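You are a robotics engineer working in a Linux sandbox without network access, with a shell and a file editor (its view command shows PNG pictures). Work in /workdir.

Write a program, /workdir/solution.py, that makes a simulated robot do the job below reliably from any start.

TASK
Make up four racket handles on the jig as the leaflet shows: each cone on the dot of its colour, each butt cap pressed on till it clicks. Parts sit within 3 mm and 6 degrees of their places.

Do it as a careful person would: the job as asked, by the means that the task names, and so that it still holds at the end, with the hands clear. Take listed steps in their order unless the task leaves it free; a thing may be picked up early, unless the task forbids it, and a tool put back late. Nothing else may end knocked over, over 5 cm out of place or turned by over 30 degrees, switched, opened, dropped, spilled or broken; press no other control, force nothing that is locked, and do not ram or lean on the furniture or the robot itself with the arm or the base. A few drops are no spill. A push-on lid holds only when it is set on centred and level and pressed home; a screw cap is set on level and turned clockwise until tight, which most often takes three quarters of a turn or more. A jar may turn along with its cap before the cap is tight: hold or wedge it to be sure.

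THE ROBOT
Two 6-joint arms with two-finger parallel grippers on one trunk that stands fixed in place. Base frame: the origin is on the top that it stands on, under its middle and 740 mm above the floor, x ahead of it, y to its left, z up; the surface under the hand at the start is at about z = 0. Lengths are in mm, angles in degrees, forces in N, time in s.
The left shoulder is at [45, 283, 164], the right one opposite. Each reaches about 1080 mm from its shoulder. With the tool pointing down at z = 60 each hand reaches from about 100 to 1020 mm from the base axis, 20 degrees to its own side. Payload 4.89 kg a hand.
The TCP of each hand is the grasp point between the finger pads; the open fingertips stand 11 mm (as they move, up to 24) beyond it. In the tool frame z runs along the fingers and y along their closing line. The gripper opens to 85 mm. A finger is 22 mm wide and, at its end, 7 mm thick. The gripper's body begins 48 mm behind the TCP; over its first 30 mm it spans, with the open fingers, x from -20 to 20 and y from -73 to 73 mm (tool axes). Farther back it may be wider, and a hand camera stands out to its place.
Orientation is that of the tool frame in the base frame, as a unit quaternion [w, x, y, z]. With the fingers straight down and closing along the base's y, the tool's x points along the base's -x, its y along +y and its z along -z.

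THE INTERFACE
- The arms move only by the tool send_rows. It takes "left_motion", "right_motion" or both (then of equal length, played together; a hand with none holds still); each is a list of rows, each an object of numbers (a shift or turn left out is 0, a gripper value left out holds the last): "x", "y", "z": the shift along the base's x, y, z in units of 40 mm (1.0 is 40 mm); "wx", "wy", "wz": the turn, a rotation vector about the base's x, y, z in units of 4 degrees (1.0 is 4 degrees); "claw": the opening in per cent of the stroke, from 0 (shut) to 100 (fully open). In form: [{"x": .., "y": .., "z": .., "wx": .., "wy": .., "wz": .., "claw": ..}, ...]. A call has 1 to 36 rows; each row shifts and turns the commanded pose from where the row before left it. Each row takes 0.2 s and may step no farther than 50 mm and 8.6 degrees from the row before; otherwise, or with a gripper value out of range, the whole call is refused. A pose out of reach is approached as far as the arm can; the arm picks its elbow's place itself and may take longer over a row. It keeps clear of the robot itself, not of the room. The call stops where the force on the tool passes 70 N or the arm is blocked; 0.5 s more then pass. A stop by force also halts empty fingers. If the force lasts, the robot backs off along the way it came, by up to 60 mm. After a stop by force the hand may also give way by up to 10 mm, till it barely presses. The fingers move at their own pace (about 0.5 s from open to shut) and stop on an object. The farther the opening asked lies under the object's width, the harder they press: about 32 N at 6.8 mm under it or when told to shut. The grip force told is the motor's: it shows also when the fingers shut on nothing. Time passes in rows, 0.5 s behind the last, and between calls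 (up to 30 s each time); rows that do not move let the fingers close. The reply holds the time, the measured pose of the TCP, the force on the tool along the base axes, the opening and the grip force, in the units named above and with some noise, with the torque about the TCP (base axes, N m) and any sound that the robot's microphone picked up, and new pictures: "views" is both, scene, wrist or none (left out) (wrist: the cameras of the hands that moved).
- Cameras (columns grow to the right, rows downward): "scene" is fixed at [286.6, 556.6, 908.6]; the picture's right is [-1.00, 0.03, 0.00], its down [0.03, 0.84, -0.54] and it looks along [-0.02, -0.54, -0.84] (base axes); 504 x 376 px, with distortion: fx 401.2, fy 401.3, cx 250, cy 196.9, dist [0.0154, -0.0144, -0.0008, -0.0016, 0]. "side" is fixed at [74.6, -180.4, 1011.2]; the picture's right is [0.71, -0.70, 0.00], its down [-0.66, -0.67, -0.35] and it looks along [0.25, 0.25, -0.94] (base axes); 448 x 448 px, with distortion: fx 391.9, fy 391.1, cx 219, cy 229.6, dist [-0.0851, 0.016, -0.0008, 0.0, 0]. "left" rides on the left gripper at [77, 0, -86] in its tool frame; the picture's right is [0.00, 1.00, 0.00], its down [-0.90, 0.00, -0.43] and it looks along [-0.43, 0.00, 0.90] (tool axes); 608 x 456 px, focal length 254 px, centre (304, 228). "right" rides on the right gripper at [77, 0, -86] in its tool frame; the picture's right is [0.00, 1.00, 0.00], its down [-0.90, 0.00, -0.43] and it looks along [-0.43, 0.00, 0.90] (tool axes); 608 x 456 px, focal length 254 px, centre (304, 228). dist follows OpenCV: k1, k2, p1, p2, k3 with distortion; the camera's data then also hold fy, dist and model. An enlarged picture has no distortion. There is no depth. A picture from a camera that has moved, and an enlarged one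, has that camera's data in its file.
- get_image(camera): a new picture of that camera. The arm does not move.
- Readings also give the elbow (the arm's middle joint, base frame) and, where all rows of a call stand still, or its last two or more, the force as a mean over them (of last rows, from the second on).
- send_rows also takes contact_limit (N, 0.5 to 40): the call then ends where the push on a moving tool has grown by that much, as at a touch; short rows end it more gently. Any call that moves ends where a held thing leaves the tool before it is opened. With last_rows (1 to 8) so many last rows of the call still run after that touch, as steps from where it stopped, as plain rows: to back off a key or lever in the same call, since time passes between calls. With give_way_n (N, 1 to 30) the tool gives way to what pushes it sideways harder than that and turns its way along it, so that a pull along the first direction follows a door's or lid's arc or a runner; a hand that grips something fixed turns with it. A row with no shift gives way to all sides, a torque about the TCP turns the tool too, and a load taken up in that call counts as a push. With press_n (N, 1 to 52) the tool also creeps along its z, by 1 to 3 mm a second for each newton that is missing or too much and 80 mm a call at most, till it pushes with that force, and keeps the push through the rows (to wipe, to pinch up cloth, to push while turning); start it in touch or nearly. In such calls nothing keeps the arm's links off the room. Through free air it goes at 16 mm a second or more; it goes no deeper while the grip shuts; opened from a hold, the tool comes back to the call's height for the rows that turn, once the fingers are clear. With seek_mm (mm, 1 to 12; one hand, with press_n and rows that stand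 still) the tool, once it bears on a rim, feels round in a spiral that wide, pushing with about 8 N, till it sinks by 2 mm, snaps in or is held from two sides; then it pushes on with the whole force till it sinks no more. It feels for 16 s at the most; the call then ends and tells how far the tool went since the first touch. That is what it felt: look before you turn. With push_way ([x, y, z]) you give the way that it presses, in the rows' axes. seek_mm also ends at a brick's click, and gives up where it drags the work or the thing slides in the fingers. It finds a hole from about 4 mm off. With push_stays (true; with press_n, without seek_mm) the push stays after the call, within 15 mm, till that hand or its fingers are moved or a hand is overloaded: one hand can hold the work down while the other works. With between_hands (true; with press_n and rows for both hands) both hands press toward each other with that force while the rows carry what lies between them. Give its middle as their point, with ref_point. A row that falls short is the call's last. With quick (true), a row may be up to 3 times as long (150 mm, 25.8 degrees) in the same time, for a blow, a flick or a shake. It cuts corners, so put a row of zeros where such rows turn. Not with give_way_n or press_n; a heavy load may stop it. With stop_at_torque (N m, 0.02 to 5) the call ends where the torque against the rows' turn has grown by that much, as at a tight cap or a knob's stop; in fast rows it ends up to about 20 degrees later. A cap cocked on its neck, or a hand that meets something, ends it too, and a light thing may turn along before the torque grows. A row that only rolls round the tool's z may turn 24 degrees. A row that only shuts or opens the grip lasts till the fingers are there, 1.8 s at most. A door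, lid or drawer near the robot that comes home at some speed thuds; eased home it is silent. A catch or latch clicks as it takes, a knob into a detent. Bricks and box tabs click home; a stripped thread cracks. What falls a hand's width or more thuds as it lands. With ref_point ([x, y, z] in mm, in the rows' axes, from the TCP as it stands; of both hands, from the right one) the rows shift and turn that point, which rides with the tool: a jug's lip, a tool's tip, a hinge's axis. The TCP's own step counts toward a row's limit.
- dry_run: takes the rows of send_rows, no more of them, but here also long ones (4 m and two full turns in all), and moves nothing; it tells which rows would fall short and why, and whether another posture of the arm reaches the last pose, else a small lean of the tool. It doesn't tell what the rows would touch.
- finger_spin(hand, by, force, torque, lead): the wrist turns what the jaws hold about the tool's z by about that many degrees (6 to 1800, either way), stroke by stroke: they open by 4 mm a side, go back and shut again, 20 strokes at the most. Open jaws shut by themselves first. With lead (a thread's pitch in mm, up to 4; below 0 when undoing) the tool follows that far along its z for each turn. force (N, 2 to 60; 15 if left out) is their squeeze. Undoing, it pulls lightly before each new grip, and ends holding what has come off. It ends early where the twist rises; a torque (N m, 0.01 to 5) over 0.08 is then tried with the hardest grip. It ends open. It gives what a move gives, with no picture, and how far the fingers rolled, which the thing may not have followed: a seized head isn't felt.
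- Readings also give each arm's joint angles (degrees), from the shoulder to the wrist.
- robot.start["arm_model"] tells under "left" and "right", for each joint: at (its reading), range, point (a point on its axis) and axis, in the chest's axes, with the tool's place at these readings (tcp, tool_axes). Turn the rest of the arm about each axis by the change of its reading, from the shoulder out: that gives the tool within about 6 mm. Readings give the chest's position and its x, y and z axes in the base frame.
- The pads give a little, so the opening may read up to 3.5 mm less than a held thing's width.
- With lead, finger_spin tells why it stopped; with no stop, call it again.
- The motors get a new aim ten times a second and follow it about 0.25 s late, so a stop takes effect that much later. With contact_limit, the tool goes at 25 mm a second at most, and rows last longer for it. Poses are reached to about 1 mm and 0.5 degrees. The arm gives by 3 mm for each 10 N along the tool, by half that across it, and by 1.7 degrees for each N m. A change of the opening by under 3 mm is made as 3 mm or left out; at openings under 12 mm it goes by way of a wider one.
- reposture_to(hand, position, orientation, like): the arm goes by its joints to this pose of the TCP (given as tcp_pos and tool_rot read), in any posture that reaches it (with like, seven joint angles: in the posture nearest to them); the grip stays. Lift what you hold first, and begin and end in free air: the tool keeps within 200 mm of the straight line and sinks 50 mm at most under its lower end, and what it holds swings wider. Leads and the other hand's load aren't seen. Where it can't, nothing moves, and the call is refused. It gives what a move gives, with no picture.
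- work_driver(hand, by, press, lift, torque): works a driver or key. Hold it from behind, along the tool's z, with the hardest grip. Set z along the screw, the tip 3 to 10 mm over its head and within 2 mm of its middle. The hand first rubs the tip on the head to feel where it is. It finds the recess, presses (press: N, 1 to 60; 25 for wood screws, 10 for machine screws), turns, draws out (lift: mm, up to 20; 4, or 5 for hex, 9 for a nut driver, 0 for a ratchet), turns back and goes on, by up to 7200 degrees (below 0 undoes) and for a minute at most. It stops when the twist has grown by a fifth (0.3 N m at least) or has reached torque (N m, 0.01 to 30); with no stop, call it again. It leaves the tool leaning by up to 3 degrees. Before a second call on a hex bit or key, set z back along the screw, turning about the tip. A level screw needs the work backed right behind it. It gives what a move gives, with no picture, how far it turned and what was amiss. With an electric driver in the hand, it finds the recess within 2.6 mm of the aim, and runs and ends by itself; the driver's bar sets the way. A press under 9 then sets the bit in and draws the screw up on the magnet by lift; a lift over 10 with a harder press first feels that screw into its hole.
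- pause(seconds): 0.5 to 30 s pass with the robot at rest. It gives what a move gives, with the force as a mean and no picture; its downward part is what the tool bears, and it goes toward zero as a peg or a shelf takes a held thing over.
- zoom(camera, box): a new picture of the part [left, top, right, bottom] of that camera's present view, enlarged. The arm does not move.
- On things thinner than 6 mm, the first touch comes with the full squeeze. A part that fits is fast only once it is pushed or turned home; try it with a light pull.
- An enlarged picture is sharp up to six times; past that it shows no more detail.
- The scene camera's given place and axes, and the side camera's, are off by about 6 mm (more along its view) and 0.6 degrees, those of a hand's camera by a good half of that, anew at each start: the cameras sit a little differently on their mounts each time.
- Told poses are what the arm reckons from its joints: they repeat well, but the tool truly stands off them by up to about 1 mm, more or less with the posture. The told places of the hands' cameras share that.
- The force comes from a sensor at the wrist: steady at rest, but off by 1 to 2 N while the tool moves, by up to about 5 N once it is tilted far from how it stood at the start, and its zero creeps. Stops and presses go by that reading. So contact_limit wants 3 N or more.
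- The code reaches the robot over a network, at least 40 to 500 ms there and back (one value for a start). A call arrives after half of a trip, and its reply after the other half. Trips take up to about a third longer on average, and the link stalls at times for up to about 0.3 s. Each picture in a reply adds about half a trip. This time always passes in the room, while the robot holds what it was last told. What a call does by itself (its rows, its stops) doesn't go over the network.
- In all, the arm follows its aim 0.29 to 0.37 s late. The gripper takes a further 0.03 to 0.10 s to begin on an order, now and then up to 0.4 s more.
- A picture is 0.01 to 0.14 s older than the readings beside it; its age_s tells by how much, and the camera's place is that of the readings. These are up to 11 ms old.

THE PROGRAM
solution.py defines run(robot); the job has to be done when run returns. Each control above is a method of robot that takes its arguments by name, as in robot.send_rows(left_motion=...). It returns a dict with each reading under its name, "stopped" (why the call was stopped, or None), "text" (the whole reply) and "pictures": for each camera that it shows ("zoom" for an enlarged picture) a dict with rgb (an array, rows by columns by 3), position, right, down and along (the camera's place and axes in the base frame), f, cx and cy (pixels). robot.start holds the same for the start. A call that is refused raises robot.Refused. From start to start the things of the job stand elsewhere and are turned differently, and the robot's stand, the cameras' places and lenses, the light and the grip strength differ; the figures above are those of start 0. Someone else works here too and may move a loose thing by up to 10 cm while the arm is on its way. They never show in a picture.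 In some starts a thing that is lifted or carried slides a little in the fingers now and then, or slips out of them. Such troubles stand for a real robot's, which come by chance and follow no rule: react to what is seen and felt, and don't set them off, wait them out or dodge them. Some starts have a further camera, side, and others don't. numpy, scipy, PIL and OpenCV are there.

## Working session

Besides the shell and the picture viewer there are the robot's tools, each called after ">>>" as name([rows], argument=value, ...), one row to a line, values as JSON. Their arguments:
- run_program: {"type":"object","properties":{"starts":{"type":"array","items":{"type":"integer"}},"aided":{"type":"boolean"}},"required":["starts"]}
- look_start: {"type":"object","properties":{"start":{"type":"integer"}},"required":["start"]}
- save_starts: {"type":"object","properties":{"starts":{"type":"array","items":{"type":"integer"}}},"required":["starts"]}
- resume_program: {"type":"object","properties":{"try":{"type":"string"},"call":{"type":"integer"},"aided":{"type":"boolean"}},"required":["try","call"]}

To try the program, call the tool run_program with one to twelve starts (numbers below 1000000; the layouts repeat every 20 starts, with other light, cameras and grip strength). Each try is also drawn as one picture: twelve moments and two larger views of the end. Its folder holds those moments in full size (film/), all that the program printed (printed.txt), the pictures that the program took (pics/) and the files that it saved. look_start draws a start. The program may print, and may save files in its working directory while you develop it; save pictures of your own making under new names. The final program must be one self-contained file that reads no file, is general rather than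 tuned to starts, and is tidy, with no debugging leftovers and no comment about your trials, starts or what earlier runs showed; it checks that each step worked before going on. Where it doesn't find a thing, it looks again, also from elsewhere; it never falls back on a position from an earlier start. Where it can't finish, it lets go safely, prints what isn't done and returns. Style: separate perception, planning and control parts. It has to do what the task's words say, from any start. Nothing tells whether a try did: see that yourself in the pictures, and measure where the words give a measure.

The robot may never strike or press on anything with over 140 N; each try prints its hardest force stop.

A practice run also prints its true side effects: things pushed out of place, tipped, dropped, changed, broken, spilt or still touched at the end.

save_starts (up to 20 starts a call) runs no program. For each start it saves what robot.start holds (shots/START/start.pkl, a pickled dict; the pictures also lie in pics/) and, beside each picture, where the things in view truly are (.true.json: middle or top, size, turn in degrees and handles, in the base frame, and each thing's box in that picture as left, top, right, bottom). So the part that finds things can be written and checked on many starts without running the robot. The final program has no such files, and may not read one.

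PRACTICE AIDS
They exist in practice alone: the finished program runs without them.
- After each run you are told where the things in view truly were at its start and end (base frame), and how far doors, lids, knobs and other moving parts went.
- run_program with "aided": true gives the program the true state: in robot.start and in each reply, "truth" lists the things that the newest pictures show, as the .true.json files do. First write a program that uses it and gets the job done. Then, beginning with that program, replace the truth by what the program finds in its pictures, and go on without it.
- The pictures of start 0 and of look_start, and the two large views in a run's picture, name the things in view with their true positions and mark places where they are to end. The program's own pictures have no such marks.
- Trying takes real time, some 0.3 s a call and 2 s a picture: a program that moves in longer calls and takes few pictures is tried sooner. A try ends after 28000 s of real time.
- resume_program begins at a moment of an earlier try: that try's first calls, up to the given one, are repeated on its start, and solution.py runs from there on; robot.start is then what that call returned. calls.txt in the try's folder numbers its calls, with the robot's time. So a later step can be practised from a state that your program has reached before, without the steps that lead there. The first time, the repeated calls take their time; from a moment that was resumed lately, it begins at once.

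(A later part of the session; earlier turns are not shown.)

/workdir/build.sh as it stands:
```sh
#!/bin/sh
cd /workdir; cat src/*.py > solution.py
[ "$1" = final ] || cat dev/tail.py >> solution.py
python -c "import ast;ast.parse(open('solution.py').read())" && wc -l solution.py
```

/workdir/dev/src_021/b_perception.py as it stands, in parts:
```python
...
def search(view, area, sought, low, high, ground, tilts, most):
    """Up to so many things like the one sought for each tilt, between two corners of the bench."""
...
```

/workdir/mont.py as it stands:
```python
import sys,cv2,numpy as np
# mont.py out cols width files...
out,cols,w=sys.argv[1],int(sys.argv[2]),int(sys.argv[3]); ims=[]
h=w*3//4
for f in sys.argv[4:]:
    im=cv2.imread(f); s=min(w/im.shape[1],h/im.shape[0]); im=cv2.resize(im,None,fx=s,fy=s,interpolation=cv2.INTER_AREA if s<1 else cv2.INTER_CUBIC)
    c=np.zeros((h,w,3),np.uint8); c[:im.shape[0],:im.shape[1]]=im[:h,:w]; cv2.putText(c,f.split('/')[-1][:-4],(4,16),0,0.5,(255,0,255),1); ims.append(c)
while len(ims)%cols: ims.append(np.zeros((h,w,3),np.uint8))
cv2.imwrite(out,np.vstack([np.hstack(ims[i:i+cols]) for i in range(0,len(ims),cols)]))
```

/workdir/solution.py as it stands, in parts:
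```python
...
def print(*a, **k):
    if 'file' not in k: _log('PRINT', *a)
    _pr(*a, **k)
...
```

```bash
cd /workdir && cat src/d_control.py
```

```text
# ======================================================================================
# Control: the robot's calls, the hands' moves and the taking of pictures
# ======================================================================================

MOST_ROWS = 36
ARM_GIVE = 0.5         # mm for each N along the tool
STILL = {"x": 0}
TILES = [(left, 74, left + 288, 290) for left in (24, 160, 296)]


class Link:
    """Passes calls to the robot, keeps its latest readings and counts the clicks that it hears."""

    def __init__(self, robot):
        self.robot, self.readings, self.clicks = robot, robot.start, 0

    def call(self, control, **arguments):
        try:
            reply = getattr(self.robot, control)(**arguments)
        except self.robot.Refused as refusal:
            raise Trouble(f"{control} was refused: {refusal}") from refusal
        if "left_tcp_pos" in reply:
            self.readings = reply
        heard = [line for line in reply["text"].splitlines() if line.startswith("heard")]
        self.clicks += any("snap" in line or "click" in line for line in heard)
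        return reply


def row(move, rotation=(0, 0, 0)):
    values = np.concatenate([np.divide(move, 40), np.divide(rotation, 4)])
    return dict(zip(("x", "y", "z", "wx", "wy", "wz"), values.tolist()))


class Hand:
    def __init__(self, link, side):
        self.link, self.side = link, side
        self.load = None     # the held part, in the tool frame
        self.span = 0.0      # its width between the pads
        self.opening = 85    # to which the fingers open

    @property
    def pose(self):
        pose = shift(*self.link.readings[f"{self.side}_tcp_pos"])
        pose[:3, :3] = Rotation.from_quat(np.roll(self.link.readings[f"{self.side}_tool_rot"], -1)).as_matrix()
        return pose

    @property
    def width(self):
        return max(round(self.link.readings[f"{self.side}_width"]), 0)

    @property
    def held(self):
        """The held part in the base frame."""
        return replace(self.load, pose=self.pose @ self.load.pose)

    def near(self, pose, distance, degrees):
        move, rotation = difference(self.pose, pose)
        return length(move) < distance and length(rotation) < degrees

    def send(self, rows, **options):
        """Plays rows, and tells why they were stopped, if they were."""
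        for first in range(0, len(rows), MOST_ROWS):
            motion = {f"{self.side}_motion": rows[first:first + MOST_ROWS]}
            stopped = self.link.call("send_rows", **motion, **options)["stopped"]
            if self.load and abs(self.width - self.span) > 5:
                lost, self.load = self.load, None
                raise Trouble(f"the {lost.label} has slipped out of the fingers")
            if stopped:
                return stopped
        return None

    def rows(self, poses):
        return [row(*difference(start, end)) for start, end in zip([self.pose, *poses], poses)]

    def line(self, goal, step):
        """Poses, a step apart, on the straight way to a goal."""
        start = self.pose
        move, rotation = difference(start, goal)
        count = int(max(length(move) / step, length(rotation) / min(step, 7))) + 1
        return [shift(*start[:3, 3] + share * move) @ turn(*share * rotation) @ shift(*-start[:3, 3]) @ start
                for share in np.linspace(0, 1, count + 1)[1:]]

    def thin(self, poses, step, degrees):
        """As few of a fine run of poses as keep each step within bounds."""
        kept = [self.pose]
        for pose, following in zip(poses, poses[1:]):
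            move, rotation = difference(kept[-1], following)
            if length(move) > step or length(rotation) > degrees:
                kept.append(pose)
        return kept[1:] + [poses[-1]]

    def reaches(self, poses):
        """Whether the robot agrees that it can follow a fine run of poses."""
        rows = self.rows(self.thin(poses, 90, 25))[:MOST_ROWS]
        return "every row is in reach" in self.link.call("dry_run", **{f"{self.side}_motion": rows})["text"]

    def follow(self, poses):
        """Goes through free air along a run of poses."""
        stopped = self.send(self.rows(self.thin(poses, 40, 7)) + [STILL] * 2)
        if stopped or not self.near(poses[-1], 6, 4):
            raise Trouble(f"the {self.side} arm did not get there: {stopped or 'it fell short'}")

    def glide(self, goal):
        self.follow(self.line(goal, 4))

    def aim(self, goal, point):
        """Goes to a pose and trims it till a point of the tool frame is as it would be there."""
        self.glide(goal)
        for _ in range(4):
            error = (carry(goal, point) - carry(self.pose, point))[0] * (1, 1, 0)
            if np.abs(error).max() < 0.6:
                break
            self.send([row(np.round(error))] + [STILL] * 2)

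    def touch(self, move, step, limit):
        """Shifts the tool till it meets a force, and tells whether it did."""
        count = int(np.ceil(length(move) / step))
        return bool(count and self.send([row(np.divide(move, count))] * count + [STILL], contact_limit=limit))

    def feel(self, move, step=5.0, limit=7.0):
        """Shifts the tool till something stops it twice at the same place; tells whether it did."""
        way, start, left = np.divide(move, length(move) + 1e-9), self.pose[:3, 3], length(move)
        while left > 0.5 and self.touch(way * left, step, limit):
            before, left = left, length(move) - (self.pose[:3, 3] - start) @ way
            if before - left < 1.5:
                return True
        return False

    def push(self, force, **options):
        """Presses straight down with a force, and eases off again by as much as the arm gave."""
        self.send([STILL] * 6, press_n=force, push_way=[0, 0, -1], **options)
        self.send([row((0, 0, ARM_GIVE * force)), STILL])

    def spread(self, opening):
        """Sets the empty fingers, or lets go of what they hold."""
        self.load, self.opening = None, opening
        if abs(self.width - opening) > 2:
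            self.send([{"claw": opening / 0.85}, STILL])

    def shut(self):
        self.send([{"claw": 0}, STILL, STILL])


class Eyes:
    """Takes pictures with the hand cameras and masks the robot in them."""

    def __init__(self, link, hands, arms):
        self.link, self.hands, self.arms = link, hands, arms
        self.cameras = {side: Camera() for side in SIDES}

    def look(self, side):
        picture = self.link.call("get_image", camera=side)["pictures"][side]
        masks = []
        for name, hand in self.hands.items():
            masks += self.arms[name].body(hand.pose, 66)[:5] + [Thing(gripper(hand.width), hand.pose)]
        return View(picture, self.cameras[side], masks)

    def enlarge(self, side, whole, box):
        picture = self.link.call("zoom", camera=side, box=[int(edge) for edge in box])["pictures"]["zoom"]
        return View(picture, self.cameras[side], whole.masks, whole)

    def close_up(self, side, whole, points, margin):
        """An enlarged picture of some points and so many mm round them."""
        pixels = whole.project(points)
        span = np.ptp(pixels, axis=0) + 2 * margin * whole.scale(points.mean(0))
        size = np.clip(np.ceil(max(span / (4, 3))), 26, whole.size[0] // 4) * np.array([4, 3])
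        corner = np.clip(np.round((pixels.min(0) + pixels.max(0) - size) / 2), 0, whole.size - size)
        return self.enlarge(side, whole, [*corner, *corner + size])

    def overview(self, side):
        """A whole picture and enlarged tiles of it."""
        whole = self.look(side)
        return whole, [self.enlarge(side, whole, box) for box in TILES]
```

```bash
cd /workdir && cat src/e_job.py
```

```text
# ======================================================================================
# The job
# ======================================================================================

TRIES = 4
PRESS_FORCES = (18, 34, 52)
OVER_LEAFLET = 325.0   # a height of the TCP at which the hand passes over the leaflet


class Job:
    """One hand works at a time; the other waits at its park, high over the back of the bench."""

    def __init__(self, robot):
        start = robot.start
        arms = {side: Arm(start["arm_model"][side], np.array(start["chest position"])) for side in SIDES}
        self.link, self.bench = Link(robot), Bench()
        self.hands = {side: Hand(self.link, side) for side in SIDES}
        self.eyes = Eyes(self.link, self.hands, arms)
        self.planner = Planner(self.bench, arms, lambda side: self.hands[side].pose)
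        self.hand = None   # the one that is away from its park

    # Getting about

    def stow(self):
        """Lifts both hands over the leaflet, draws them from under the shelf and parks them."""
        for side, sign in SIDES.items():
            hand = self.hands[side]
            hand.glide(shift(z=max(OVER_LEAFLET - hand.pose[2, 3], 0)) @ hand.pose)
            hand.glide(shift(280, 220 * sign, hand.pose[2, 3]) @ DOWN)
            hand.glide(shift(250, 220 * sign, 600) @ DOWN)
            hand.glide(self.planner.parks[side])

    def park(self):
        if self.hand:
            if not self.travel(self.hand.side, self.planner.parks[self.hand.side]):
                raise Trouble(f"the {self.hand.side} hand finds no way back")
            self.hand.spread(85)
            self.hand = None

    def travel(self, side, goal, opening=None, beyond=()):
        """Takes a hand to a goal if there is a way there, and on through the poses `beyond`."""
        hand = self.hands[side]
        opening = hand.opening if opening is None else opening
        legs = self.planner.route(side, goal, hand.width if hand.load else opening, hand.load)
        if legs is None:
            return False
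        if self.hand is not hand:
            self.park()
        if not hand.reaches([pose for leg in legs for pose in leg] + list(beyond)):
            return False
        self.hand = hand
        if not hand.load:
            hand.spread(opening)
        for leg in legs:
            hand.follow(leg)
        return True

    def visit(self, side, accesses, opening=None, rise=0.0, back=0.0):
        """Goes to the first access that can be reached, or stops so far above and behind it."""
        for access in accesses[:8]:
            if self.travel(side, shift(z=rise) @ access.tool @ shift(z=-back), opening, [access.tool]):
                return access
        return None

    def side_costs(self):
        return {side: 1.5 * (self.hand not in (None, hand)) for side, hand in self.hands.items()}

    def withdraw(self):
        """Opens the hand and draws it back from the work."""
        self.hand.spread(self.hand.opening)
        if self.hand.feel(-STANDOFF * self.hand.pose[:3, 2], limit=10):
            raise Trouble(f"the {self.hand.side} hand is caught")

    # Looking

    def take_stock(self):
        """Surveys the bench from the parks and, if something is missing, from elsewhere too."""
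        self.park()
        overviews = [self.eyes.overview(side) for side in SIDES]
        wholes = [whole for whole, _ in overviews]
        tiles = [tile for _, some in overviews for tile in some]
        if not self.bench.seated:
            measure_room(wholes, self.bench)
        if not survey(tiles, self.bench):
            for side, sign in SIDES.items():
                places = self.planner.viewpoints(side, (300, 270 * sign, 0), 420)
                if self.visit(side, self.planner.by_effort(side, places), 85):
                    tiles += [self.eyes.look(side)]
            self.park()
            survey(tiles, self.bench)
        if self.bench.jig is None:
            raise Trouble("the jig is not in sight")

    def calibrate(self, side):
        views = []
        for distance, roll in ((380, 0), (190, -135), (190, -45), (190, 45), (190, 135)):
            places = self.planner.viewpoints(side, self.bench.jig.centre, distance)
            places.sort(key=lambda place: place.cost + abs(np.degrees(place.posture[5]) - roll) / 25)
            if self.visit(side, places, 85):
                views.append(self.eyes.look(side))
        if len(views) < 3:
            raise Trouble(f"the {side} hand cannot look at the jig from enough sides")
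        calibrate(self.eyes.cameras[side], views, self.bench.jig)

    def prepare(self):
        if self.bench.jig is None:
            self.take_stock()
        for side, camera in self.eyes.cameras.items():
            if not camera.calibrated:
                self.calibrate(side)

    def look_closely(self, thing, margin):
        """Updates what is round a thing, and gives an enlarged picture of it."""
        whole = self.eyes.look(self.hand.side)
        refresh(whole, self.bench, thing)
        return self.eyes.close_up(self.hand.side, whole, carry(thing.pose, thing.shape.corners), margin)

    def confirm(self, shape, station):
        """Whether a part is seen on its seat, from where the hand is or from another side."""
        side = self.hand.side
        for attempt in range(3):
            if attempt:
                places = self.planner.viewpoints(side, self.bench.seat(shape, station).centre, 190)
                places = [place for place in places if not self.hand.near(place.tool, 999, 70)]
                self.visit(side, self.planner.by_effort(side, places), 85)
            view = self.look_closely(self.bench.seat(shape, station), 15)
            seat = self.bench.seat(shape, station)
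            seen = find_seated(view, seat, self.bench.assembly_without(station))
            if seen.score > 0.4 and length(seen.centre - seat.centre) < 3:
                return seen
        return None

    # Handling

    def approach(self, parts, target, spare_plans=()):
        """Goes to look at one of the parts from where it can be taken for a target."""
        failures = Counter()
        for plan in chain(self.planner.plans(parts, target, self.side_costs()), spare_plans):
            if failures[plan.side, plan.part] < 3:
                if self.visit(plan.side, [plan.pick], plan.grasp.opening, back=STANDOFF):
                    return plan
                failures[plan.side, plan.part] += 1
        return None

    def inspect(self, part):
        """Has a close look at a part, with whichever hand can."""
        part.examined = True
        for side in sorted(SIDES, key=self.side_costs().get):
            if self.visit(side, self.planner.inspections(side, part), 85):
                examine(self.look_closely(part, 15), part, self.bench)
                return

    def take(self, parts, target):
        """Picks up one of the parts for a target, and tells whether any of them can go there."""
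        plan = self.approach(parts, target)
        for attempt in range(TRIES):
            if plan is None:
                return False
            hand, looked_from, part, before = self.hand, self.hand.pose, plan.part, replace(plan.part)
            examine(self.look_closely(part, 15), part, self.bench)
            move = part.centre - before.centre
            confirmed = length(move) < 3 and part.pose[:3, 2] @ before.pose[:3, 2] > 0.99
            same = replace(plan, pick=replace(plan.pick, tool=shift(*move) @ plan.pick.tool))
            plan = self.approach([part], target, [same] if confirmed else [])
            if plan and (confirmed and attempt > 0 or self.hand is hand and hand.near(looked_from, 25, 30)):
                self.grip(plan)
                return True
        raise Trouble(f"no steady look at the {parts[0].label}")

    def grip(self, plan):
        hand, part = self.hand, plan.part
        hand.aim(plan.pick.tool @ shift(z=-STANDOFF), np.array([0, 0, STANDOFF]))
        try:
            hand.feel(plan.pick.tool[:3, 3] - hand.pose[:3, 3])
            if not hand.near(plan.pick.tool, 3.5, 3):
                raise Trouble(f"something is in the way of the fingers at the {part.label}")
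            hand.shut()
            if not -7 < hand.width - plan.grasp.width < 4:
                raise Trouble(f"the fingers have missed the {part.label}")
            hand.load, hand.span = replace(part, pose=plan.grasp.held), hand.width
            if hand.feel((0, 0, self.planner.lift(part)), limit=12):
                raise Trouble(f"the {part.label} does not come free")
        except Trouble:
            self.withdraw()
            raise
        self.bench.loose.remove(part)

    def carry_to(self, target):
        """Takes the held part to the end of a target's way, and gives the access that it is for."""
        hand = self.hand
        places = self.planner.accesses(hand.side, target, hand.load.pose, hand.opening)
        return self.visit(hand.side, self.planner.by_effort(hand.side, places), None, target.rise, target.back)

    def put_down(self, targets):
        """Sets the held part on the top at the first of some targets that can be reached."""
        hand = self.hand
        for target in targets:
            if self.carry_to(target):
                hand.feel((0, 0, 25 - target.rise))
                hand.feel((0, 0, -30), step=1.5, limit=5)
                self.bench.loose.append(replace(hand.held, examined=False))
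                self.withdraw()
                return
        raise Trouble(f"there is no place to put the {hand.load.label} down")

    def line_up(self, station):
        """Brings the held part just over its seat, by what the camera shows of both."""
        hand, bench, shape = self.hand, self.bench, self.hand.load.shape
        for _ in range(TRIES):
            target = self.planner.seating(bench.seat(shape, station))
            if not self.carry_to(target):
                raise Trouble(f"there is no way to the seat of the {hand.load.label}")
            whole = self.eyes.look(hand.side)
            others = bench.assembly() + bench.loose + [hand.held]
            if in_sight(whole, bench.jig, others) > 0.25 and not track(whole, bench.jig, others, flat):
                raise Trouble("the jig is not where it was")
            seat = bench.seat(shape, station)
            shown = [hand.held, seat] if shape is CAP else [hand.held]
            corners = np.vstack([carry(thing.pose, shape.corners) for thing in shown])
            view = self.eyes.close_up(hand.side, whole, corners, 12)
            hand.load = find_held(view, hand.load, hand.pose)
            if shape is CAP:
                handle = find_seated(view, bench.seat(HANDLE, station), [hand.held])
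                if handle.score < 0.4:
                    continue
                top = handle.pose @ shift(z=HANDLE.top)
                seat.pose = shift(*top[:2, 3], SEAT[CAP]) @ turn(z=heading(top))
            goal = shift(z=target.rise) @ nearest_variant(seat, hand.held.pose).pose @ inverse(hand.load.pose)
            if hand.near(goal @ shift(z=-target.back), 12, 8):
                hand.aim(goal, hand.load.pose[:3, 3])
                return
        raise Trouble(f"the {hand.load.label} cannot be lined up")

    def lower(self, seek):
        """Slides the lined-up part down, and tells whether it came to rest on its seat."""
        hand, shape = self.hand, self.hand.load.shape

        def down_to(height, step, limit):
            return hand.feel((0, 0, min(height - hand.held.pose[2, 3], 0)), step, limit)

        if down_to(MOUTH[shape] - 6, 1, 8):
            if not seek:
                return False
            hand.push(10, seek_mm=5)
        if down_to(SEAT[shape] + 4, 5, 14):
            return False
        for _ in range(3):
            if not hand.touch((0, 0, SEAT[shape] - 7 - hand.held.pose[2, 3]), 1, 8):
                break
            if hand.held.pose[2, 3] < SEAT[shape] + 2.5:
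                return True
        return False

    def put_on(self, station):
        """Puts the held part on a station, lets go of it and checks that it is there."""
        hand, part = self.hand, self.hand.load
        for attempt in range(TRIES):
            self.line_up(station)
            hover, clicks = hand.pose[2, 3], self.link.clicks
            try:
                if self.lower(seek=attempt > 0):
                    break
                hand.feel((0, 0, hover - hand.pose[2, 3]), limit=20)
            except Trouble:
                if hand.load:
                    raise
                break
        else:
            raise Trouble(f"the {part.label} does not go on")
        self.withdraw()
        if not self.confirm(part.shape, station):
            raise Trouble(f"the {part.label} is not on its seat")
        self.bench.seated.add((part.shape, station))
        if part.shape is CAP and self.link.clicks > clicks:
            self.bench.clicked.add(station)

    def move_aside(self, part, target):
        """Sets a part down anew on its way to a target, and tells whether it could be taken."""
        for rest in self.planner.stopovers(part, target):
            if self.take([part], rest):
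                self.put_down(chain([rest], self.planner.rests(part)))
                return True
        return False

    def mount(self, shape, station):
        """Fetches the part for a station, by way of the bench top if one grasp will not do."""
        for _ in range(3 * TRIES):
            seat = self.bench.seat(shape, station)
            parts = [part for part in self.bench.loose if part.label == seat.label]
            if not parts:
                raise Trouble(f"no loose {seat.label} is in sight")
            target = self.planner.seating(seat)
            if self.take(parts, target):
                self.put_on(station)
                return
            unseen = [part for part in parts if not part.examined]
            if unseen:
                self.inspect(unseen[0])
            elif not any(self.move_aside(part, target) for part in sorted(parts, key=lambda part: part.tilt)):
                break
        raise Trouble(f"the {seat.label} cannot be reached")

    def press(self, station):
        """Presses a cap with the shut fingertips, harder each time, till it clicks."""
        cap = self.bench.seat(CAP, station)
        costs = self.side_costs()
        ways = {side: self.planner.by_effort(side, self.planner.presses(side, cap)) for side in SIDES}
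        sides = sorted((side for side in SIDES if ways[side]), key=lambda side: costs[side] + ways[side][0].cost)
        access = next(filter(None, (self.visit(side, ways[side], 0, back=STANDOFF) for side in sides)), None)
        seen = access and self.confirm(CAP, station)
        if not seen:
            raise Trouble("the cap cannot be reached for pressing")
        hand, clicks = self.hand, self.link.clicks
        access = replace(access, tool=shift(*(seen.centre - cap.centre) * (1, 1, 0)) @ access.tool)
        if not self.visit(hand.side, [access], 0):
            raise Trouble("the cap cannot be reached for pressing")
        if hand.touch((0, 0, -HOVER - 5), 1, 5):
            for force in PRESS_FORCES:
                if self.link.clicks == clicks:
                    hand.push(force)
        if self.link.clicks > clicks:
            self.bench.clicked.add(station)
        hand.glide(access.tool)
        hand.glide(access.tool @ shift(z=-STANDOFF))
        if station not in self.bench.clicked:
            raise Trouble("the cap has not clicked")

    # The whole

    def recover(self):
        if self.hand and self.hand.load:
            self.put_down(self.planner.rests(self.hand.load))
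        self.take_stock()

    def work_through(self, steps):
        """Does the steps, coming back to those that went wrong a few times."""
        failures = dict.fromkeys(steps, 0)
        stale = False
        while failures:
            step = min(failures, key=failures.get)
            try:
                if stale:
                    self.recover()
                stale = False
                step()
                del failures[step]
            except Trouble as trouble:
                print(f"Trouble: {trouble}")
                stale = True
                failures[step] += 1
                if failures[step] == TRIES:
                    del failures[step]

    def finish_station(self, shape, station):
        if (shape, station) not in self.bench.seated:
            self.mount(shape, station)
        if shape is CAP and station not in self.bench.clicked:
            self.press(station)

    def work(self):
        self.stow()
        self.work_through([self.prepare])
        if self.bench.dots is None:
            return
        stations = self.planner.stations()
        for shape in PARTS:
            self.work_through([self.recover])
            self.work_through([partial(self.finish_station, shape, station) for station in stations])
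            stations = [station for station in stations if (shape, station) in self.bench.seated]

    def leave(self):
        """Leaves the hands empty and clear of the work."""
        if self.hand and self.hand.load:
            self.put_down(self.planner.rests(self.hand.load))
        self.park()

    def undone(self):
        missing = [f"station {station + 1} has no {shape.name}" for shape in PARTS
                   for station in range(len(STATIONS)) if (shape, station) not in self.bench.seated]
        return missing + [f"the cap of station {station + 1} has not clicked"
                          for shape, station in self.bench.seated
                          if shape is CAP and station not in self.bench.clicked]


def run(robot):
    job = Job(robot)
    for stage in (job.work, job.leave):
        try:
            stage()
        except Trouble as trouble:
            print(f"Trouble: {trouble}")
    undone = job.undone()
    print("Not done: " + "; ".join(undone) if undone else "All four handles are made up.")
```

```bash
cd /workdir && ls runs/021_start48 runs/021_start48/film | head -120; cat runs/021_start48/printed.txt | tail -30; cat dev/tail.py
```

```text
runs/021_start48:
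calls.txt
cases.pkl
film
film.png
log.txt
o016_survey.jpg
o060_survey.jpg
o065_examine.jpg
o075_held.jpg
o083_seated.jpg
o087_examine.jpg
o097_held.jpg
o105_seated.jpg
o109_examine.jpg
o120_held.jpg
o129_seated.jpg
o133_examine.jpg
o143_held.jpg
o152_seated.jpg
o163_survey.jpg
o168_examine.jpg
o172_examine.jpg
o184_held.jpg
o192_seated.jpg
o196_examine.jpg
o200_examine.jpg
o210_held.jpg
o221_seated.jpg
o229_examine.jpg
o239_held.jpg
o247_seated.jpg
o251_examine.jpg
o262_held.jpg
o270_seated.jpg
o281_survey.jpg
o286_examine.jpg
o296_held.jpg
o296_seated.jpg
o303_seated.jpg
o308_seated.jpg
o322_examine.jpg
o333_held.jpg
o333_seated.jpg
o341_seated.jpg
o346_seated.jpg
o360_examine.jpg
o370_held.jpg
o370_seated.jpg
o377_seated.jpg
o382_seated.jpg
o397_examine.jpg
o408_held.jpg
o408_seated.jpg
o415_seated.jpg
o420_seated.jpg
pics
printed.txt
rec.pkl
solution.py

runs/021_start48/film:
00_0s.png
01_26s.png
02_84s.png
03_108s.png
04_171s.png
05_215s.png
06_308s.png
07_387s.png
08_538s.png
09_675s.png
10_880s.png
11_955s.png
All four handles are made up.


# ---- development only ----
import pickle as _pk, time as _tm, traceback as _tb
np.set_printoptions(precision=1, suppress=True, linewidth=200)
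_S = dict(n=0, truth=[], t0=_tm.time(), rec=[], save=True, rgb=None)
_NAMES = {'cone': 'handle cone', 'handle': 'wooden handle', 'butt cap': 'butt cap', 'jig': 'handle jig'}
def _log(*a):
    with open('log.txt', 'a') as f: print(f"[{_S['n']:3d} {_tm.time() - _S['t0']:4.0f}s]", *a, file=f)
def _err(th, pose=None):
    c = [k for k in _S['truth'] if k['name'] == _NAMES.get(th.shape.name, th.shape.name)]
    if pose is not None: th = replace(th, pose=pose)
    if not c: return ''
    k = min(c, key=lambda k: length(th.centre[:2] - k['centre'][:2]) + abs(th.centre[2] - k['centre'][2]) * .3)
    return f" ERR {th.centre - k['centre']} yaw {(heading(th.pose) - k['yaw'] + 22.5) % 45 - 22.5:.1f} tilt {k['tilt']}"
def _d(th, pose=None):
    t = th if pose is None else replace(th, pose=pose)
    return f"{th.label} {t.centre} h{heading(t.pose):.1f} t{t.tilt:.1f} s{th.score:.2f}" + _err(t)
def _draw(view, things, name):
    if not _S['save']: return
    im = np.ascontiguousarray(view.rgb[..., ::-1]).copy()
    for t in things:
        pl = inverse(view.eye) @ t.pose
        for u in view.pixels(carry(pl, outline(view, t.shape, pl, 60)[0])) - .5:
            if np.abs(u).max() < 1e4: cv2.circle(im, tuple((u * 16).round().astype(int)), 14, (255, 0, 255), -1, cv2.LINE_AA, 4)
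    cv2.imwrite(f"o{_S['n']:03d}_{name}.jpg", im)
_vi = View.__init__
def _vinit(self, picture, *a, **k):
    _vi(self, picture, *a, **k); self.rgb = picture['rgb']; self.n = _S['n']; self.whole = a[2] if len(a) > 2 else None
def _plain(x):
    if isinstance(x, View): return ('View', x.n, x.whole and x.whole.n, x.camera.mount, x.camera.balance, _plain(x.masks))
    if isinstance(x, Thing): return ('Thing', x.shape.name, x.pose, x.colour, x.score, id(x), [(p.corners, p.cylinder) for p in x.shape.pieces] if x.shape.name in ('rod', 'gripper', 'heap') else None)
    if isinstance(x, Bench): return ('Bench', {k: _plain(v) for k, v in vars(x).items() if k != 'seated'}, [(s.name, k) for s, k in x.seated])
    if isinstance(x, list): return [_plain(y) for y in x]
    if isinstance(x, Camera): return ('Camera',)
    if callable(x): return ('fn', x.__name__)
    return x
def _case(name, a):
    if _S['save']:
        with open('cases.pkl', 'ab') as f: _pk.dump((name, _S['n'], _plain(list(a)), _S['truth']), f)
View.__init__ = _vinit
_call = Link.call
def _c(self, control, **a):
    r = _call(self, control, **a); _S['n'] += 1
    if r.get('truth'): _S['truth'] = r['truth']['things'] if isinstance(r['truth'], dict) else r['truth']
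    if _S['save']:
        rr = dict(r); rr['pictures'] = {k: {**p, 'rgb': cv2.imencode('.png', p['rgb'])[1]} for k, p in (r.get('pictures') or {}).items()}
        with open('rec.pkl', 'ab') as f: _pk.dump((control, a, rr), f)
    heard = [l for l in r['text'].splitlines() if not l.startswith(('time', 'left', 'right', 'chest', 'stopped', 'truth', 'head pan'))]
    if control == 'send_rows':
        h = 'left' if 'left_motion' in a else 'right'; o = {k: v for k, v in a.items() if 'motion' not in k}
        if r['stopped'] or heard or 'press_n' in o:
            _log('    ', h, o, r[h + '_tcp_pos'], 'F', r[h + '_ft_force'], 'w', r[h + '_width'], (r['stopped'] or '')[:70], [x[:150] for x in heard])
    if control == 'dry_run' and 'every row is in reach' not in r['text']: _log('  DRY', r['text'][:400])
    return r
Link.call = _c
def _wrap(name, after):
    f = globals()[name]
    def g(*a, **k):
        _case(name, a)
        try: r = f(*a, **k)
        except Trouble as e:
            _log('  ', name, 'TROUBLE', e)
            if isinstance(a[0], View): _draw(a[0], [], name + '_bad')
            raise
        after(r, *a, **k); return r
    globals()[name] = g
def _a_survey(r, views, b):
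    _log('survey', r, b.low, b.high, b.dots, [(c.shape.name, c.pose[:2, 3]) for c in b.clutter])
    for t in [b.jig] + b.boards + b.loose if b.jig else []: _log('     ', _d(t))
    if b.jig: _draw(views[1], [b.jig] + b.boards + b.loose, 'survey')
_wrap('survey', _a_survey)
_wrap('measure_room', lambda *a: None)
_wrap('calibrate', lambda r, c, v, j: _log('calibrate', len(v), np.round(c.mount[:3, 3], 2).tolist(), np.round(difference(np.eye(4), c.mount)[1], 2).tolist()))
_wrap('examine', lambda r, v, p, b: (_log('  examine', _d(p)), _draw(v, [p], 'examine')))
_wrap('find_held', lambda r, v, l, t: (_log('  held', _d(r, t @ r.pose), 'moved', *difference(l.pose @ shift(z=l.shape.top), r.pose @ shift(z=l.shape.top))), _draw(v, [replace(r, pose=t @ r.pose)], 'held')))
_wrap('find_seated', lambda r, v, s, o: (_log('  seated', _d(r), 'off', r.centre - s.centre), _draw(v, [r], 'seated')))
_tr = track
def track(view, thing, *a):
    _case('track', (view, thing) + a); c = thing.centre; r = _tr(view, thing, *a)
    if not r or length(thing.centre - c) > 4 or thing.shape is JIG and length(thing.centre - c) > .7: _log('    track', r, _d(thing), 'moved', thing.centre - c)
    return r
def _wm(cls, name, before=None, after=None):
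    f = getattr(cls, name)
    def g(self, *a, **k):
        if before: before(self, *a, **k)
        r = f(self, *a, **k)
        if after: after(self, r, *a, **k)
        return r
    setattr(cls, name, g)
_wm(Job, 'finish_station', lambda j, s, k: _log('==', s.name, k))
_wm(Job, 'approach', None, lambda j, p, *a: _log('  plan', p and f'{p.side} c{p.cost:.1f} g{p.grasp.cost} open{p.grasp.opening} lean{lean(-p.pick.tool[:3, 2]):.0f} pick{p.pick.cost:.1f} {p.pick.tool[:3, 3]}'))
_wm(Job, 'lower', lambda j, seek: _log('  lower from', j.hand.held.pose[:3, 3], f't{j.hand.held.tilt:.1f}'), lambda j, r, seek: _log('  lower', r, j.hand.held.pose[:3, 3], 'F', j.link.readings[j.hand.side + '_ft_force']))
_wm(Planner, 'route', None, lambda p, r, side, g, *a: r is None and _log('  NOROUTE', side, g[:3, 3]))
_pr = print
def print(*a, **k):
    if 'file' not in k: _log('PRINT', *a)
    _pr(*a, **k)
_run = run
def run(robot):
    if _S['save']:
        with open('rec.pkl', 'wb') as f: _pk.dump(('start', {}, {k: v for k, v in robot.start.items() if k != 'pictures'}), f)
    try: _run(robot)
    except Exception:
        _log(_tb.format_exc()); raise
```

View /workdir/runs/021_start48/film.png

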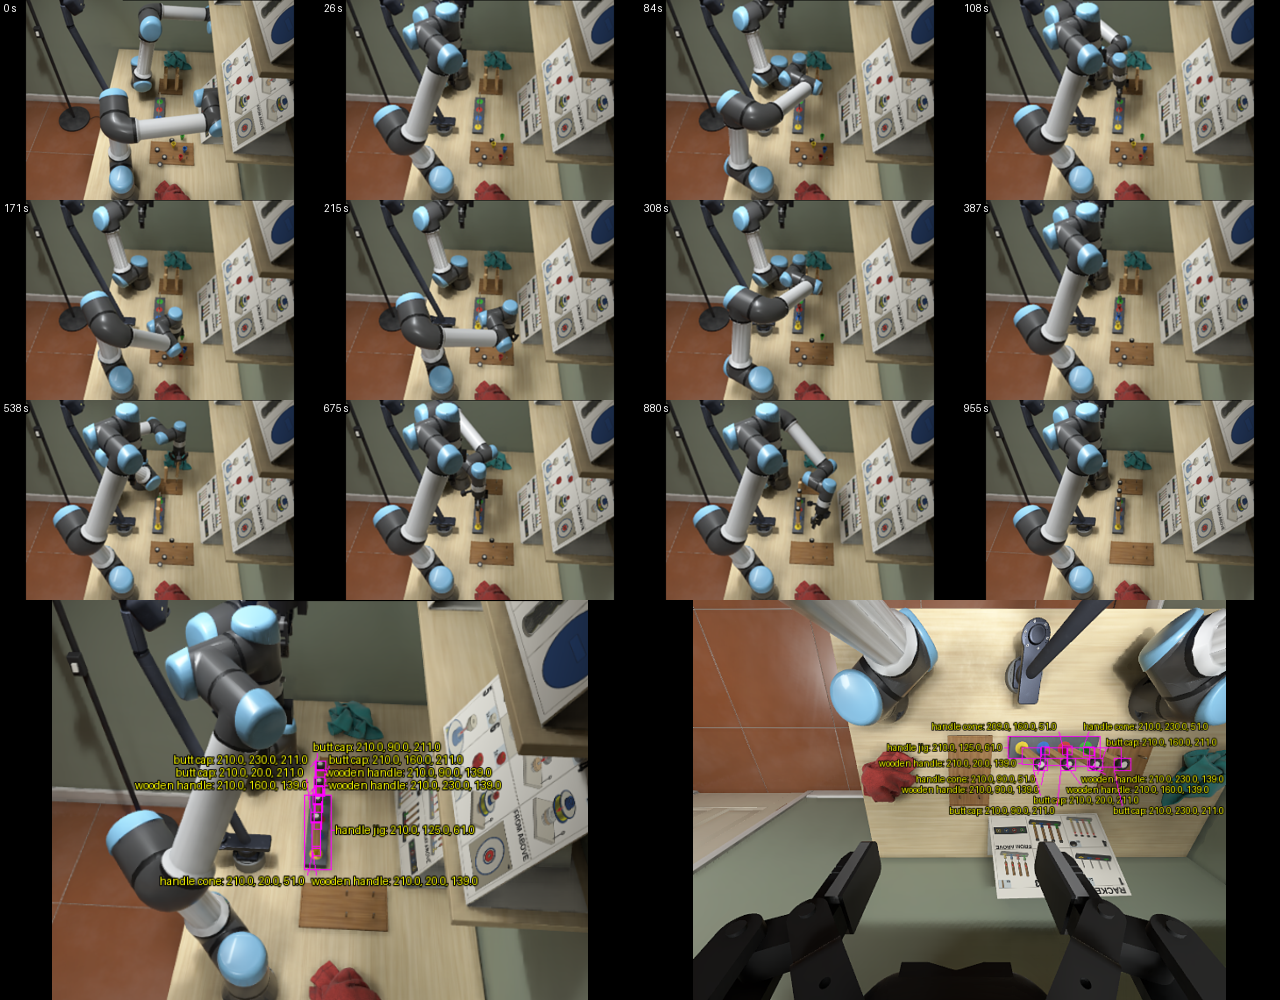

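```bash
cd /workdir && ls v | head -100; ls runs | head -30; ls runs/001*/pics | head -30
```

```text
a.png
all_left.png
all_right.png
all_scene.png
all_side.png
b.png
f619.png
f643.png
f675.png
f676.png
f774.png
f873.png
mc_cap.txt
mc_cone.txt
mc_handle.txt
p7.txt
reg_base.txt
reg_new.txt
s1.txt
s2.txt
002_start1
003_start0
004_start0
005_start0
006_start0
007_start15
008_start15
009_start10
009_start12
009_start14
009_start17
009_start18
009_start2
009_start4
009_start7
010_start0
011_start0
012_start0
013_start22
013_start24
013_start32
013_start34
014_start12
014_start18
014_start19
014_start34
014_start7
015_start10
015_start15
016_start21ls: cannot access 'runs/001*/pics': No such file or directory
```

```bash
cd /workdir && python - <<'E'
import glob,cv2,numpy as np,re
rows=[]
for d in sorted(glob.glob('runs/021_*')):
    log=open(d+'/log.txt').read().splitlines()
    ns=[int(re.match(r'\[\s*(\d+)',l).group(1)) for l in log if re.search(r'  seated (red|green|blue|yellow) cone',l)]
    ims=[cv2.resize(cv2.imread(f'{d}/o{n:03d}_seated.jpg'),(160,120)) for n in ns][-4:]
    rows.append(np.hstack(ims))
out=np.vstack([np.hstack(rows[i:i+2]) for i in range(0,10,2)])
cv2.imwrite('v/cones.png',out)
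E
```

```text
(no output)
```

View /workdir/v/cones.png

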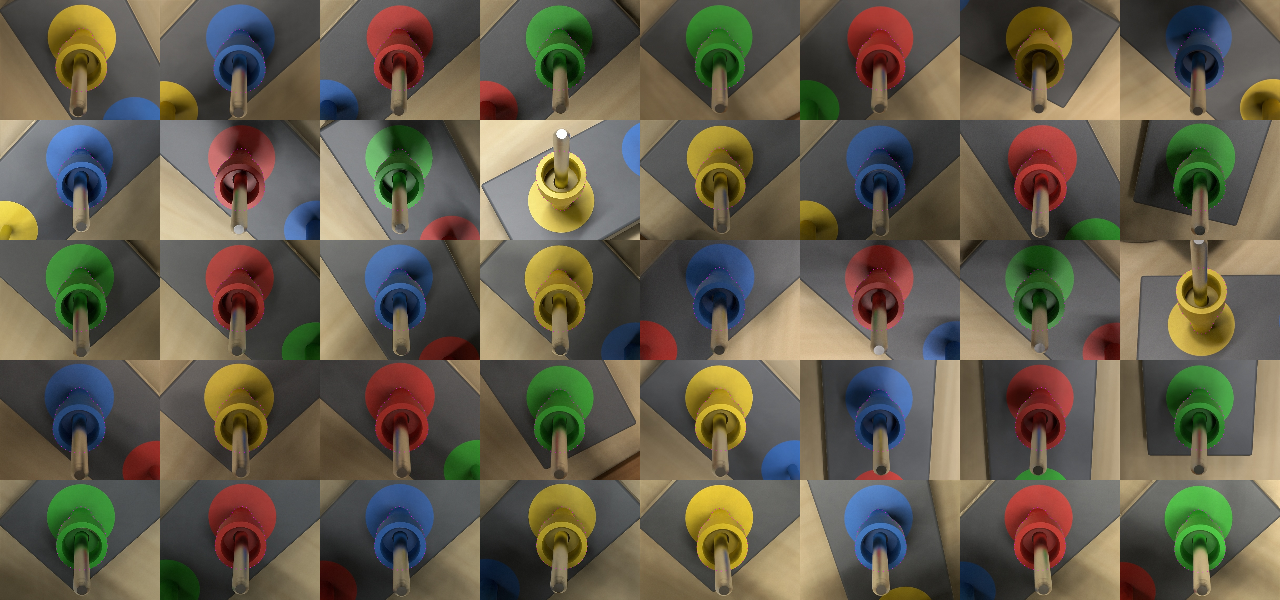

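```bash
cd /workdir && ls pics runs/002_start1 runs/002_start1/pics runs/003_start0/pics runs/004_start0/pics | head -90
```

```text
pics:

runs/002_start1:
pics

runs/002_start1/pics:
000_left.json
000_left.png
000_right.json
000_right.png
000_scene.json
000_scene.png
000_side.json
000_side.png

runs/003_start0/pics:
000_left.json
000_left.png
000_right.json
000_right.png
000_scene.json
000_scene.png
000_side.json
000_side.png
001_zoom.json
001_zoom.png
002_zoom.json
002_zoom.png
003_zoom.json
003_zoom.png
004_zoom.json
004_zoom.png

runs/004_start0/pics:
000_left.json
000_left.png
000_right.json
000_right.png
000_scene.json
000_scene.png
000_side.json
000_side.png
001_zoom.json
001_zoom.png
002_zoom.json
002_zoom.png
003_zoom.json
003_zoom.png
004_zoom.json
004_zoom.png
006_left.json
006_left.png
008_zoom.json
008_zoom.png
009_left.json
009_left.png
010_left.json
010_left.png
012_right.json
012_right.png
013_right.json
013_right.png
```

View /workdir/start0/pics/000_left.png

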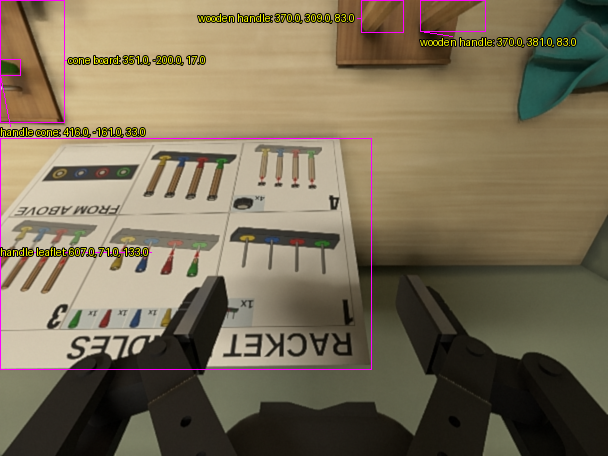

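```bash
cd /workdir && python mont.py v/a.png 2 640 runs/003_start0/pics/00[1-4]_zoom.png runs/004_start0/pics/00[1-2]_zoom.png
```

```text
(no output)
```

View /workdir/v/a.png

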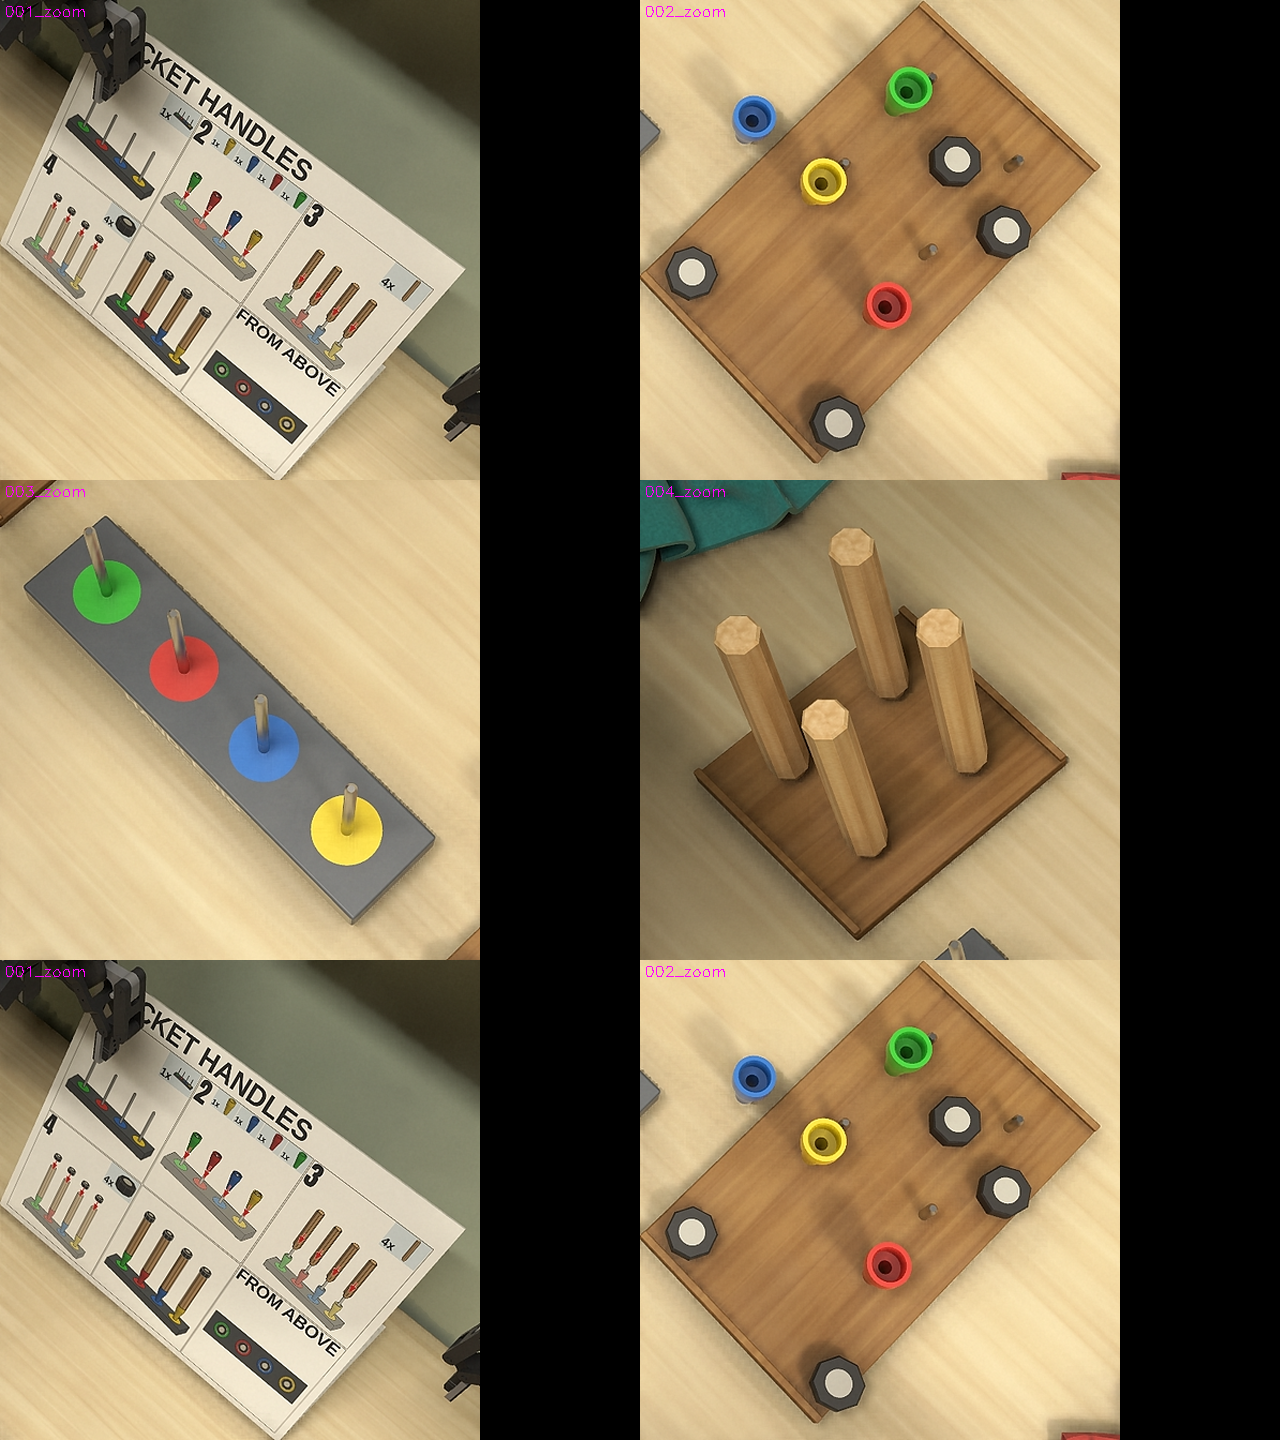

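```bash
cd /workdir && ./build.sh final && cat > dev/lint.py <<'E'
import ast,re,sys,collections
src=open('solution.py').read(); tree=ast.parse(src)
uses=collections.Counter()
for n in ast.walk(tree):
    if isinstance(n,ast.Name) and isinstance(n.ctx,ast.Load): uses[n.id]+=1
    if isinstance(n,ast.Attribute) and isinstance(n.ctx,ast.Load): uses[n.attr]+=1
for n in ast.walk(tree):
    names=[]
    if isinstance(n,(ast.FunctionDef,ast.ClassDef)): names=[n.name]
    if isinstance(n,(ast.Import,ast.ImportFrom)): names=[a.asname or a.name for a in n.names]
    if isinstance(n,ast.Name) and isinstance(n.ctx,ast.Store): names=[n.id]
    if isinstance(n,ast.Attribute) and isinstance(n.ctx,ast.Store): names=[n.attr]
    for k in names:
        if not uses[k] and not k.startswith('_'): print('unused',k,n.lineno)
for f in ast.walk(tree):
    if isinstance(f,ast.FunctionDef):
        loads={n.id for n in ast.walk(f) if isinstance(n,ast.Name) and isinstance(n.ctx,ast.Load)}
        for a in f.args.args:
            if a.arg not in loads: print('unused arg',f.name,a.arg,f.lineno)
        for n in ast.walk(f):
            if isinstance(n,ast.Name) and isinstance(n.ctx,ast.Store) and n.id not in loads and n.id!='_': print('unused local',f.name,n.id,n.lineno)
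lim=int(sys.argv[1])
L=[(i+1,len(l)) for i,l in enumerate(src.splitlines()) if len(l)>lim]
print(len(L),L)
E
python dev/lint.py 110; python dev/lint.py 100 | tail -1 | cut -c1-20; grep -n "PRINT\|held\|lower\|examine\|plan \|==" runs/021_start43/log.txt | sed -n 20,70p | cut -c1-210
```

```text
1908 solution.py
unused run 1900
unused arg flat places 605
9 [(217, 112), (614, 113), (617, 115), (734, 112), (897, 112), (1290, 112), (1384, 111), (1707, 111), (1823, 113)]
65 [(217, 112), (218
76:[131  467s] == cone 3
77:[133  472s]   plan right c2.2 g0 open40 lean0 pick0.9 [ 359.2 -145.7   65.3]
78:[135  474s]   examine green cone [ 359.5 -145.9   32.6] h-1.2 t0.0 s0.99
79:[137  476s]   plan right c1.7 g0 open40 lean0 pick0.9 [ 359.5 -145.9   65.3]
80:[145  499s]   held green cone [230.9 250.4 174. ] h-133.4 t1.1 s0.98 moved [ 1.   1.1 -0.3] [ 0.3 -0.9  0.1]
81:[146  501s]   lower from [229.9 251.6 129. ] t0.0
83:[149  519s]   lower True [230.1 252.   26.6] F [-0.7, -0.2, 1.5]
85:[153  527s] == cone 0
86:[155  538s]   plan right c13.9 g1.2 open40 lean35 pick7.6 [340.9 -90.8  36.9]
87:[157  540s]   examine yellow cone [309.  -89.7  19.4] h-4.2 t80.0 s1.00
88:[159  546s]   plan right c12.4 g1.2 open40 lean35 pick6.7 [343.5 -90.8  37.7]
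90:[167  575s]   held yellow cone [197.   42.6 165.7] h-13.6 t2.1 s0.99 moved [-2.1 -0.7  0.7] [-0.3 -2.2 -0.1]
91:[168  577s]   lower from [182.1  45.6 129. ] t0.1
94:[170  584s]   lower False [182.7  45.6 122.9] F [-1.8, -1.0, 1.5]
95:[175  591s]   held yellow cone [190.2  43.4 167.4] h-13.0 t14.5 s0.81 moved [-0.8  0.1  0.2] [ 0.2 14.6 -0.1]
96:[179  597s]   held yellow cone [191.4  41.4 171.1] h-27.8 t1.7 s0.62 moved [0.3 0.4 0.1] [-0.2  1.7 -0. ]
97:[180  600s]   lower from [181.5  45.3 128.8] t0.4
100:[183  612s]   lower False [183.9  43.5  95.1] F [1.3, -2.5, 2.4]
101:[188  620s]   held yellow cone [200.4  34.5 172.7] h-27.8 t28.3 s0.88 moved [-0.  -0.2  1.1] [  1.2 -28.1   1.3]
102:[188  620s] PRINT Trouble: there is no way to the seat of the yellow cone
118:[206  675s] == cone 0
119:[209  692s]   plan right c10.7 g0.5 open40 lean35 pick4.7 [342.6   2.4  31.6]
121:[211  694s]   examine yellow cone [358.1  14.3  10.9] h-147.6 t79.9 s1.00
122:[213  697s]   plan right c9.8 g0.5 open40 lean35 pick4.7 [339.2   3.5  32.1]
124:[222  724s]   held yellow cone [190.2  36.8 164.4] h-58.2 t5.0 s0.97 moved [-4.1 -0.   1. ] [ 0.2  4.7 -0.1]
125:[223  727s]   lower from [181.7  45.6 129.1] t0.2
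128:[225  735s]   lower False [181.5  45.6 121.2] F [0.0, -1.8, 1.0]
129:[230  744s]   held yellow cone [189.7  36.4 171.2] h-43.3 t2.5 s0.98 moved [ 1.1 -0.1 -2.1] [0.  2.6 0. ]
130:[232  748s]   lower from [181.1  45.4 128.5] t0.2
133:[235  778s]      right {'press_n': 10, 'push_way': [0, 0, -1], 'seek_mm': 5} [204.1, 33.3, 142.0] F [-0.5, -1.0, 1.0] w 25.2 stopped in row 6 (right hand): it sank and bears again, or is held fro ['the righ
136:[238  785s]   lower False [196.   42.8  87.4] F [1.1, -0.7, 1.8]
137:[243  793s]   held yellow cone [189.7  36.7 170. ] h-42.9 t0.2 s1.00 moved [ 0.1 -0.2 -0.5] [-0.1  0.7 -0.1]
138:[244  796s]   lower from [181.3  45.1 129.5] t0.2
141:[247  825s]      right {'press_n': 10, 'push_way': [0, 0, -1], 'seek_mm': 5} [203.5, 31.2, 140.7] F [-0.7, -1.3, 1.6] w 25.2 stopped in row 6 (right hand): it sank and bears again, or is held fro ['the righ
144:[250  831s]   lower False [195.7  40.7  87.6] F [-1.1, -0.6, 0.0]
145:[255  839s]   held yellow cone [189.6  37.  168.2] h-43.5 t0.4 s1.00 moved [-0.7  0.5  1. ] [ 0.  -0.3  0.1]
146:[256  841s]   lower from [181.8  45.6 129.4] t0.4
151:[262  882s]   lower True [180.3  49.   27.2] F [0.0, -0.2, 1.2]
165:[278  915s] == handle 0
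166:[281  929s]   plan left c3.0 g0 open39 lean1 pick1.1 [319.6 429.8 148.2]
168:[283  932s]   examine handle [319.1 429.7  83. ] h0.3 t0.0 s0.94
169:[285  934s]   plan left c1.7 g0 open39 lean0 pick1.1 [319.1 429.7 148.2]
171:[295  961s]   held handle [182.2  49.3 222.8] h-13.6 t0.4 s1.00 moved [-0.8 -0.2  1.6] [-0.1  0.   0.2]
172:[296  963s]   lower from [181.5  48.2 129. ] t0.2
174:[299  977s]   lower True [181.3  48.3  62. ] F [-0.4, 0.1, 0.8]
176:[303  983s] == handle 1
177:[305  987s]   plan left c2.4 g0 open39 lean1 pick1.1 [318.9 357.7 148.2]
179:[307  989s]   examine handle [318.8 358.7  83. ] h0.3 t0.0 s0.91
180:[309  991s]   plan left c1.6 g0 open39 lean0 pick1.1 [318.8 358.7 148.2]
181:[318 1009s]   held handle [196.9 115.8 223.1] h-58.6 t0.6 s0.98 moved [-1.5 -0.1  0.6] [0.  0.3 0.2]
182:[320 1013s]   lower from [196.5 116.6 129.3] t0.2
```

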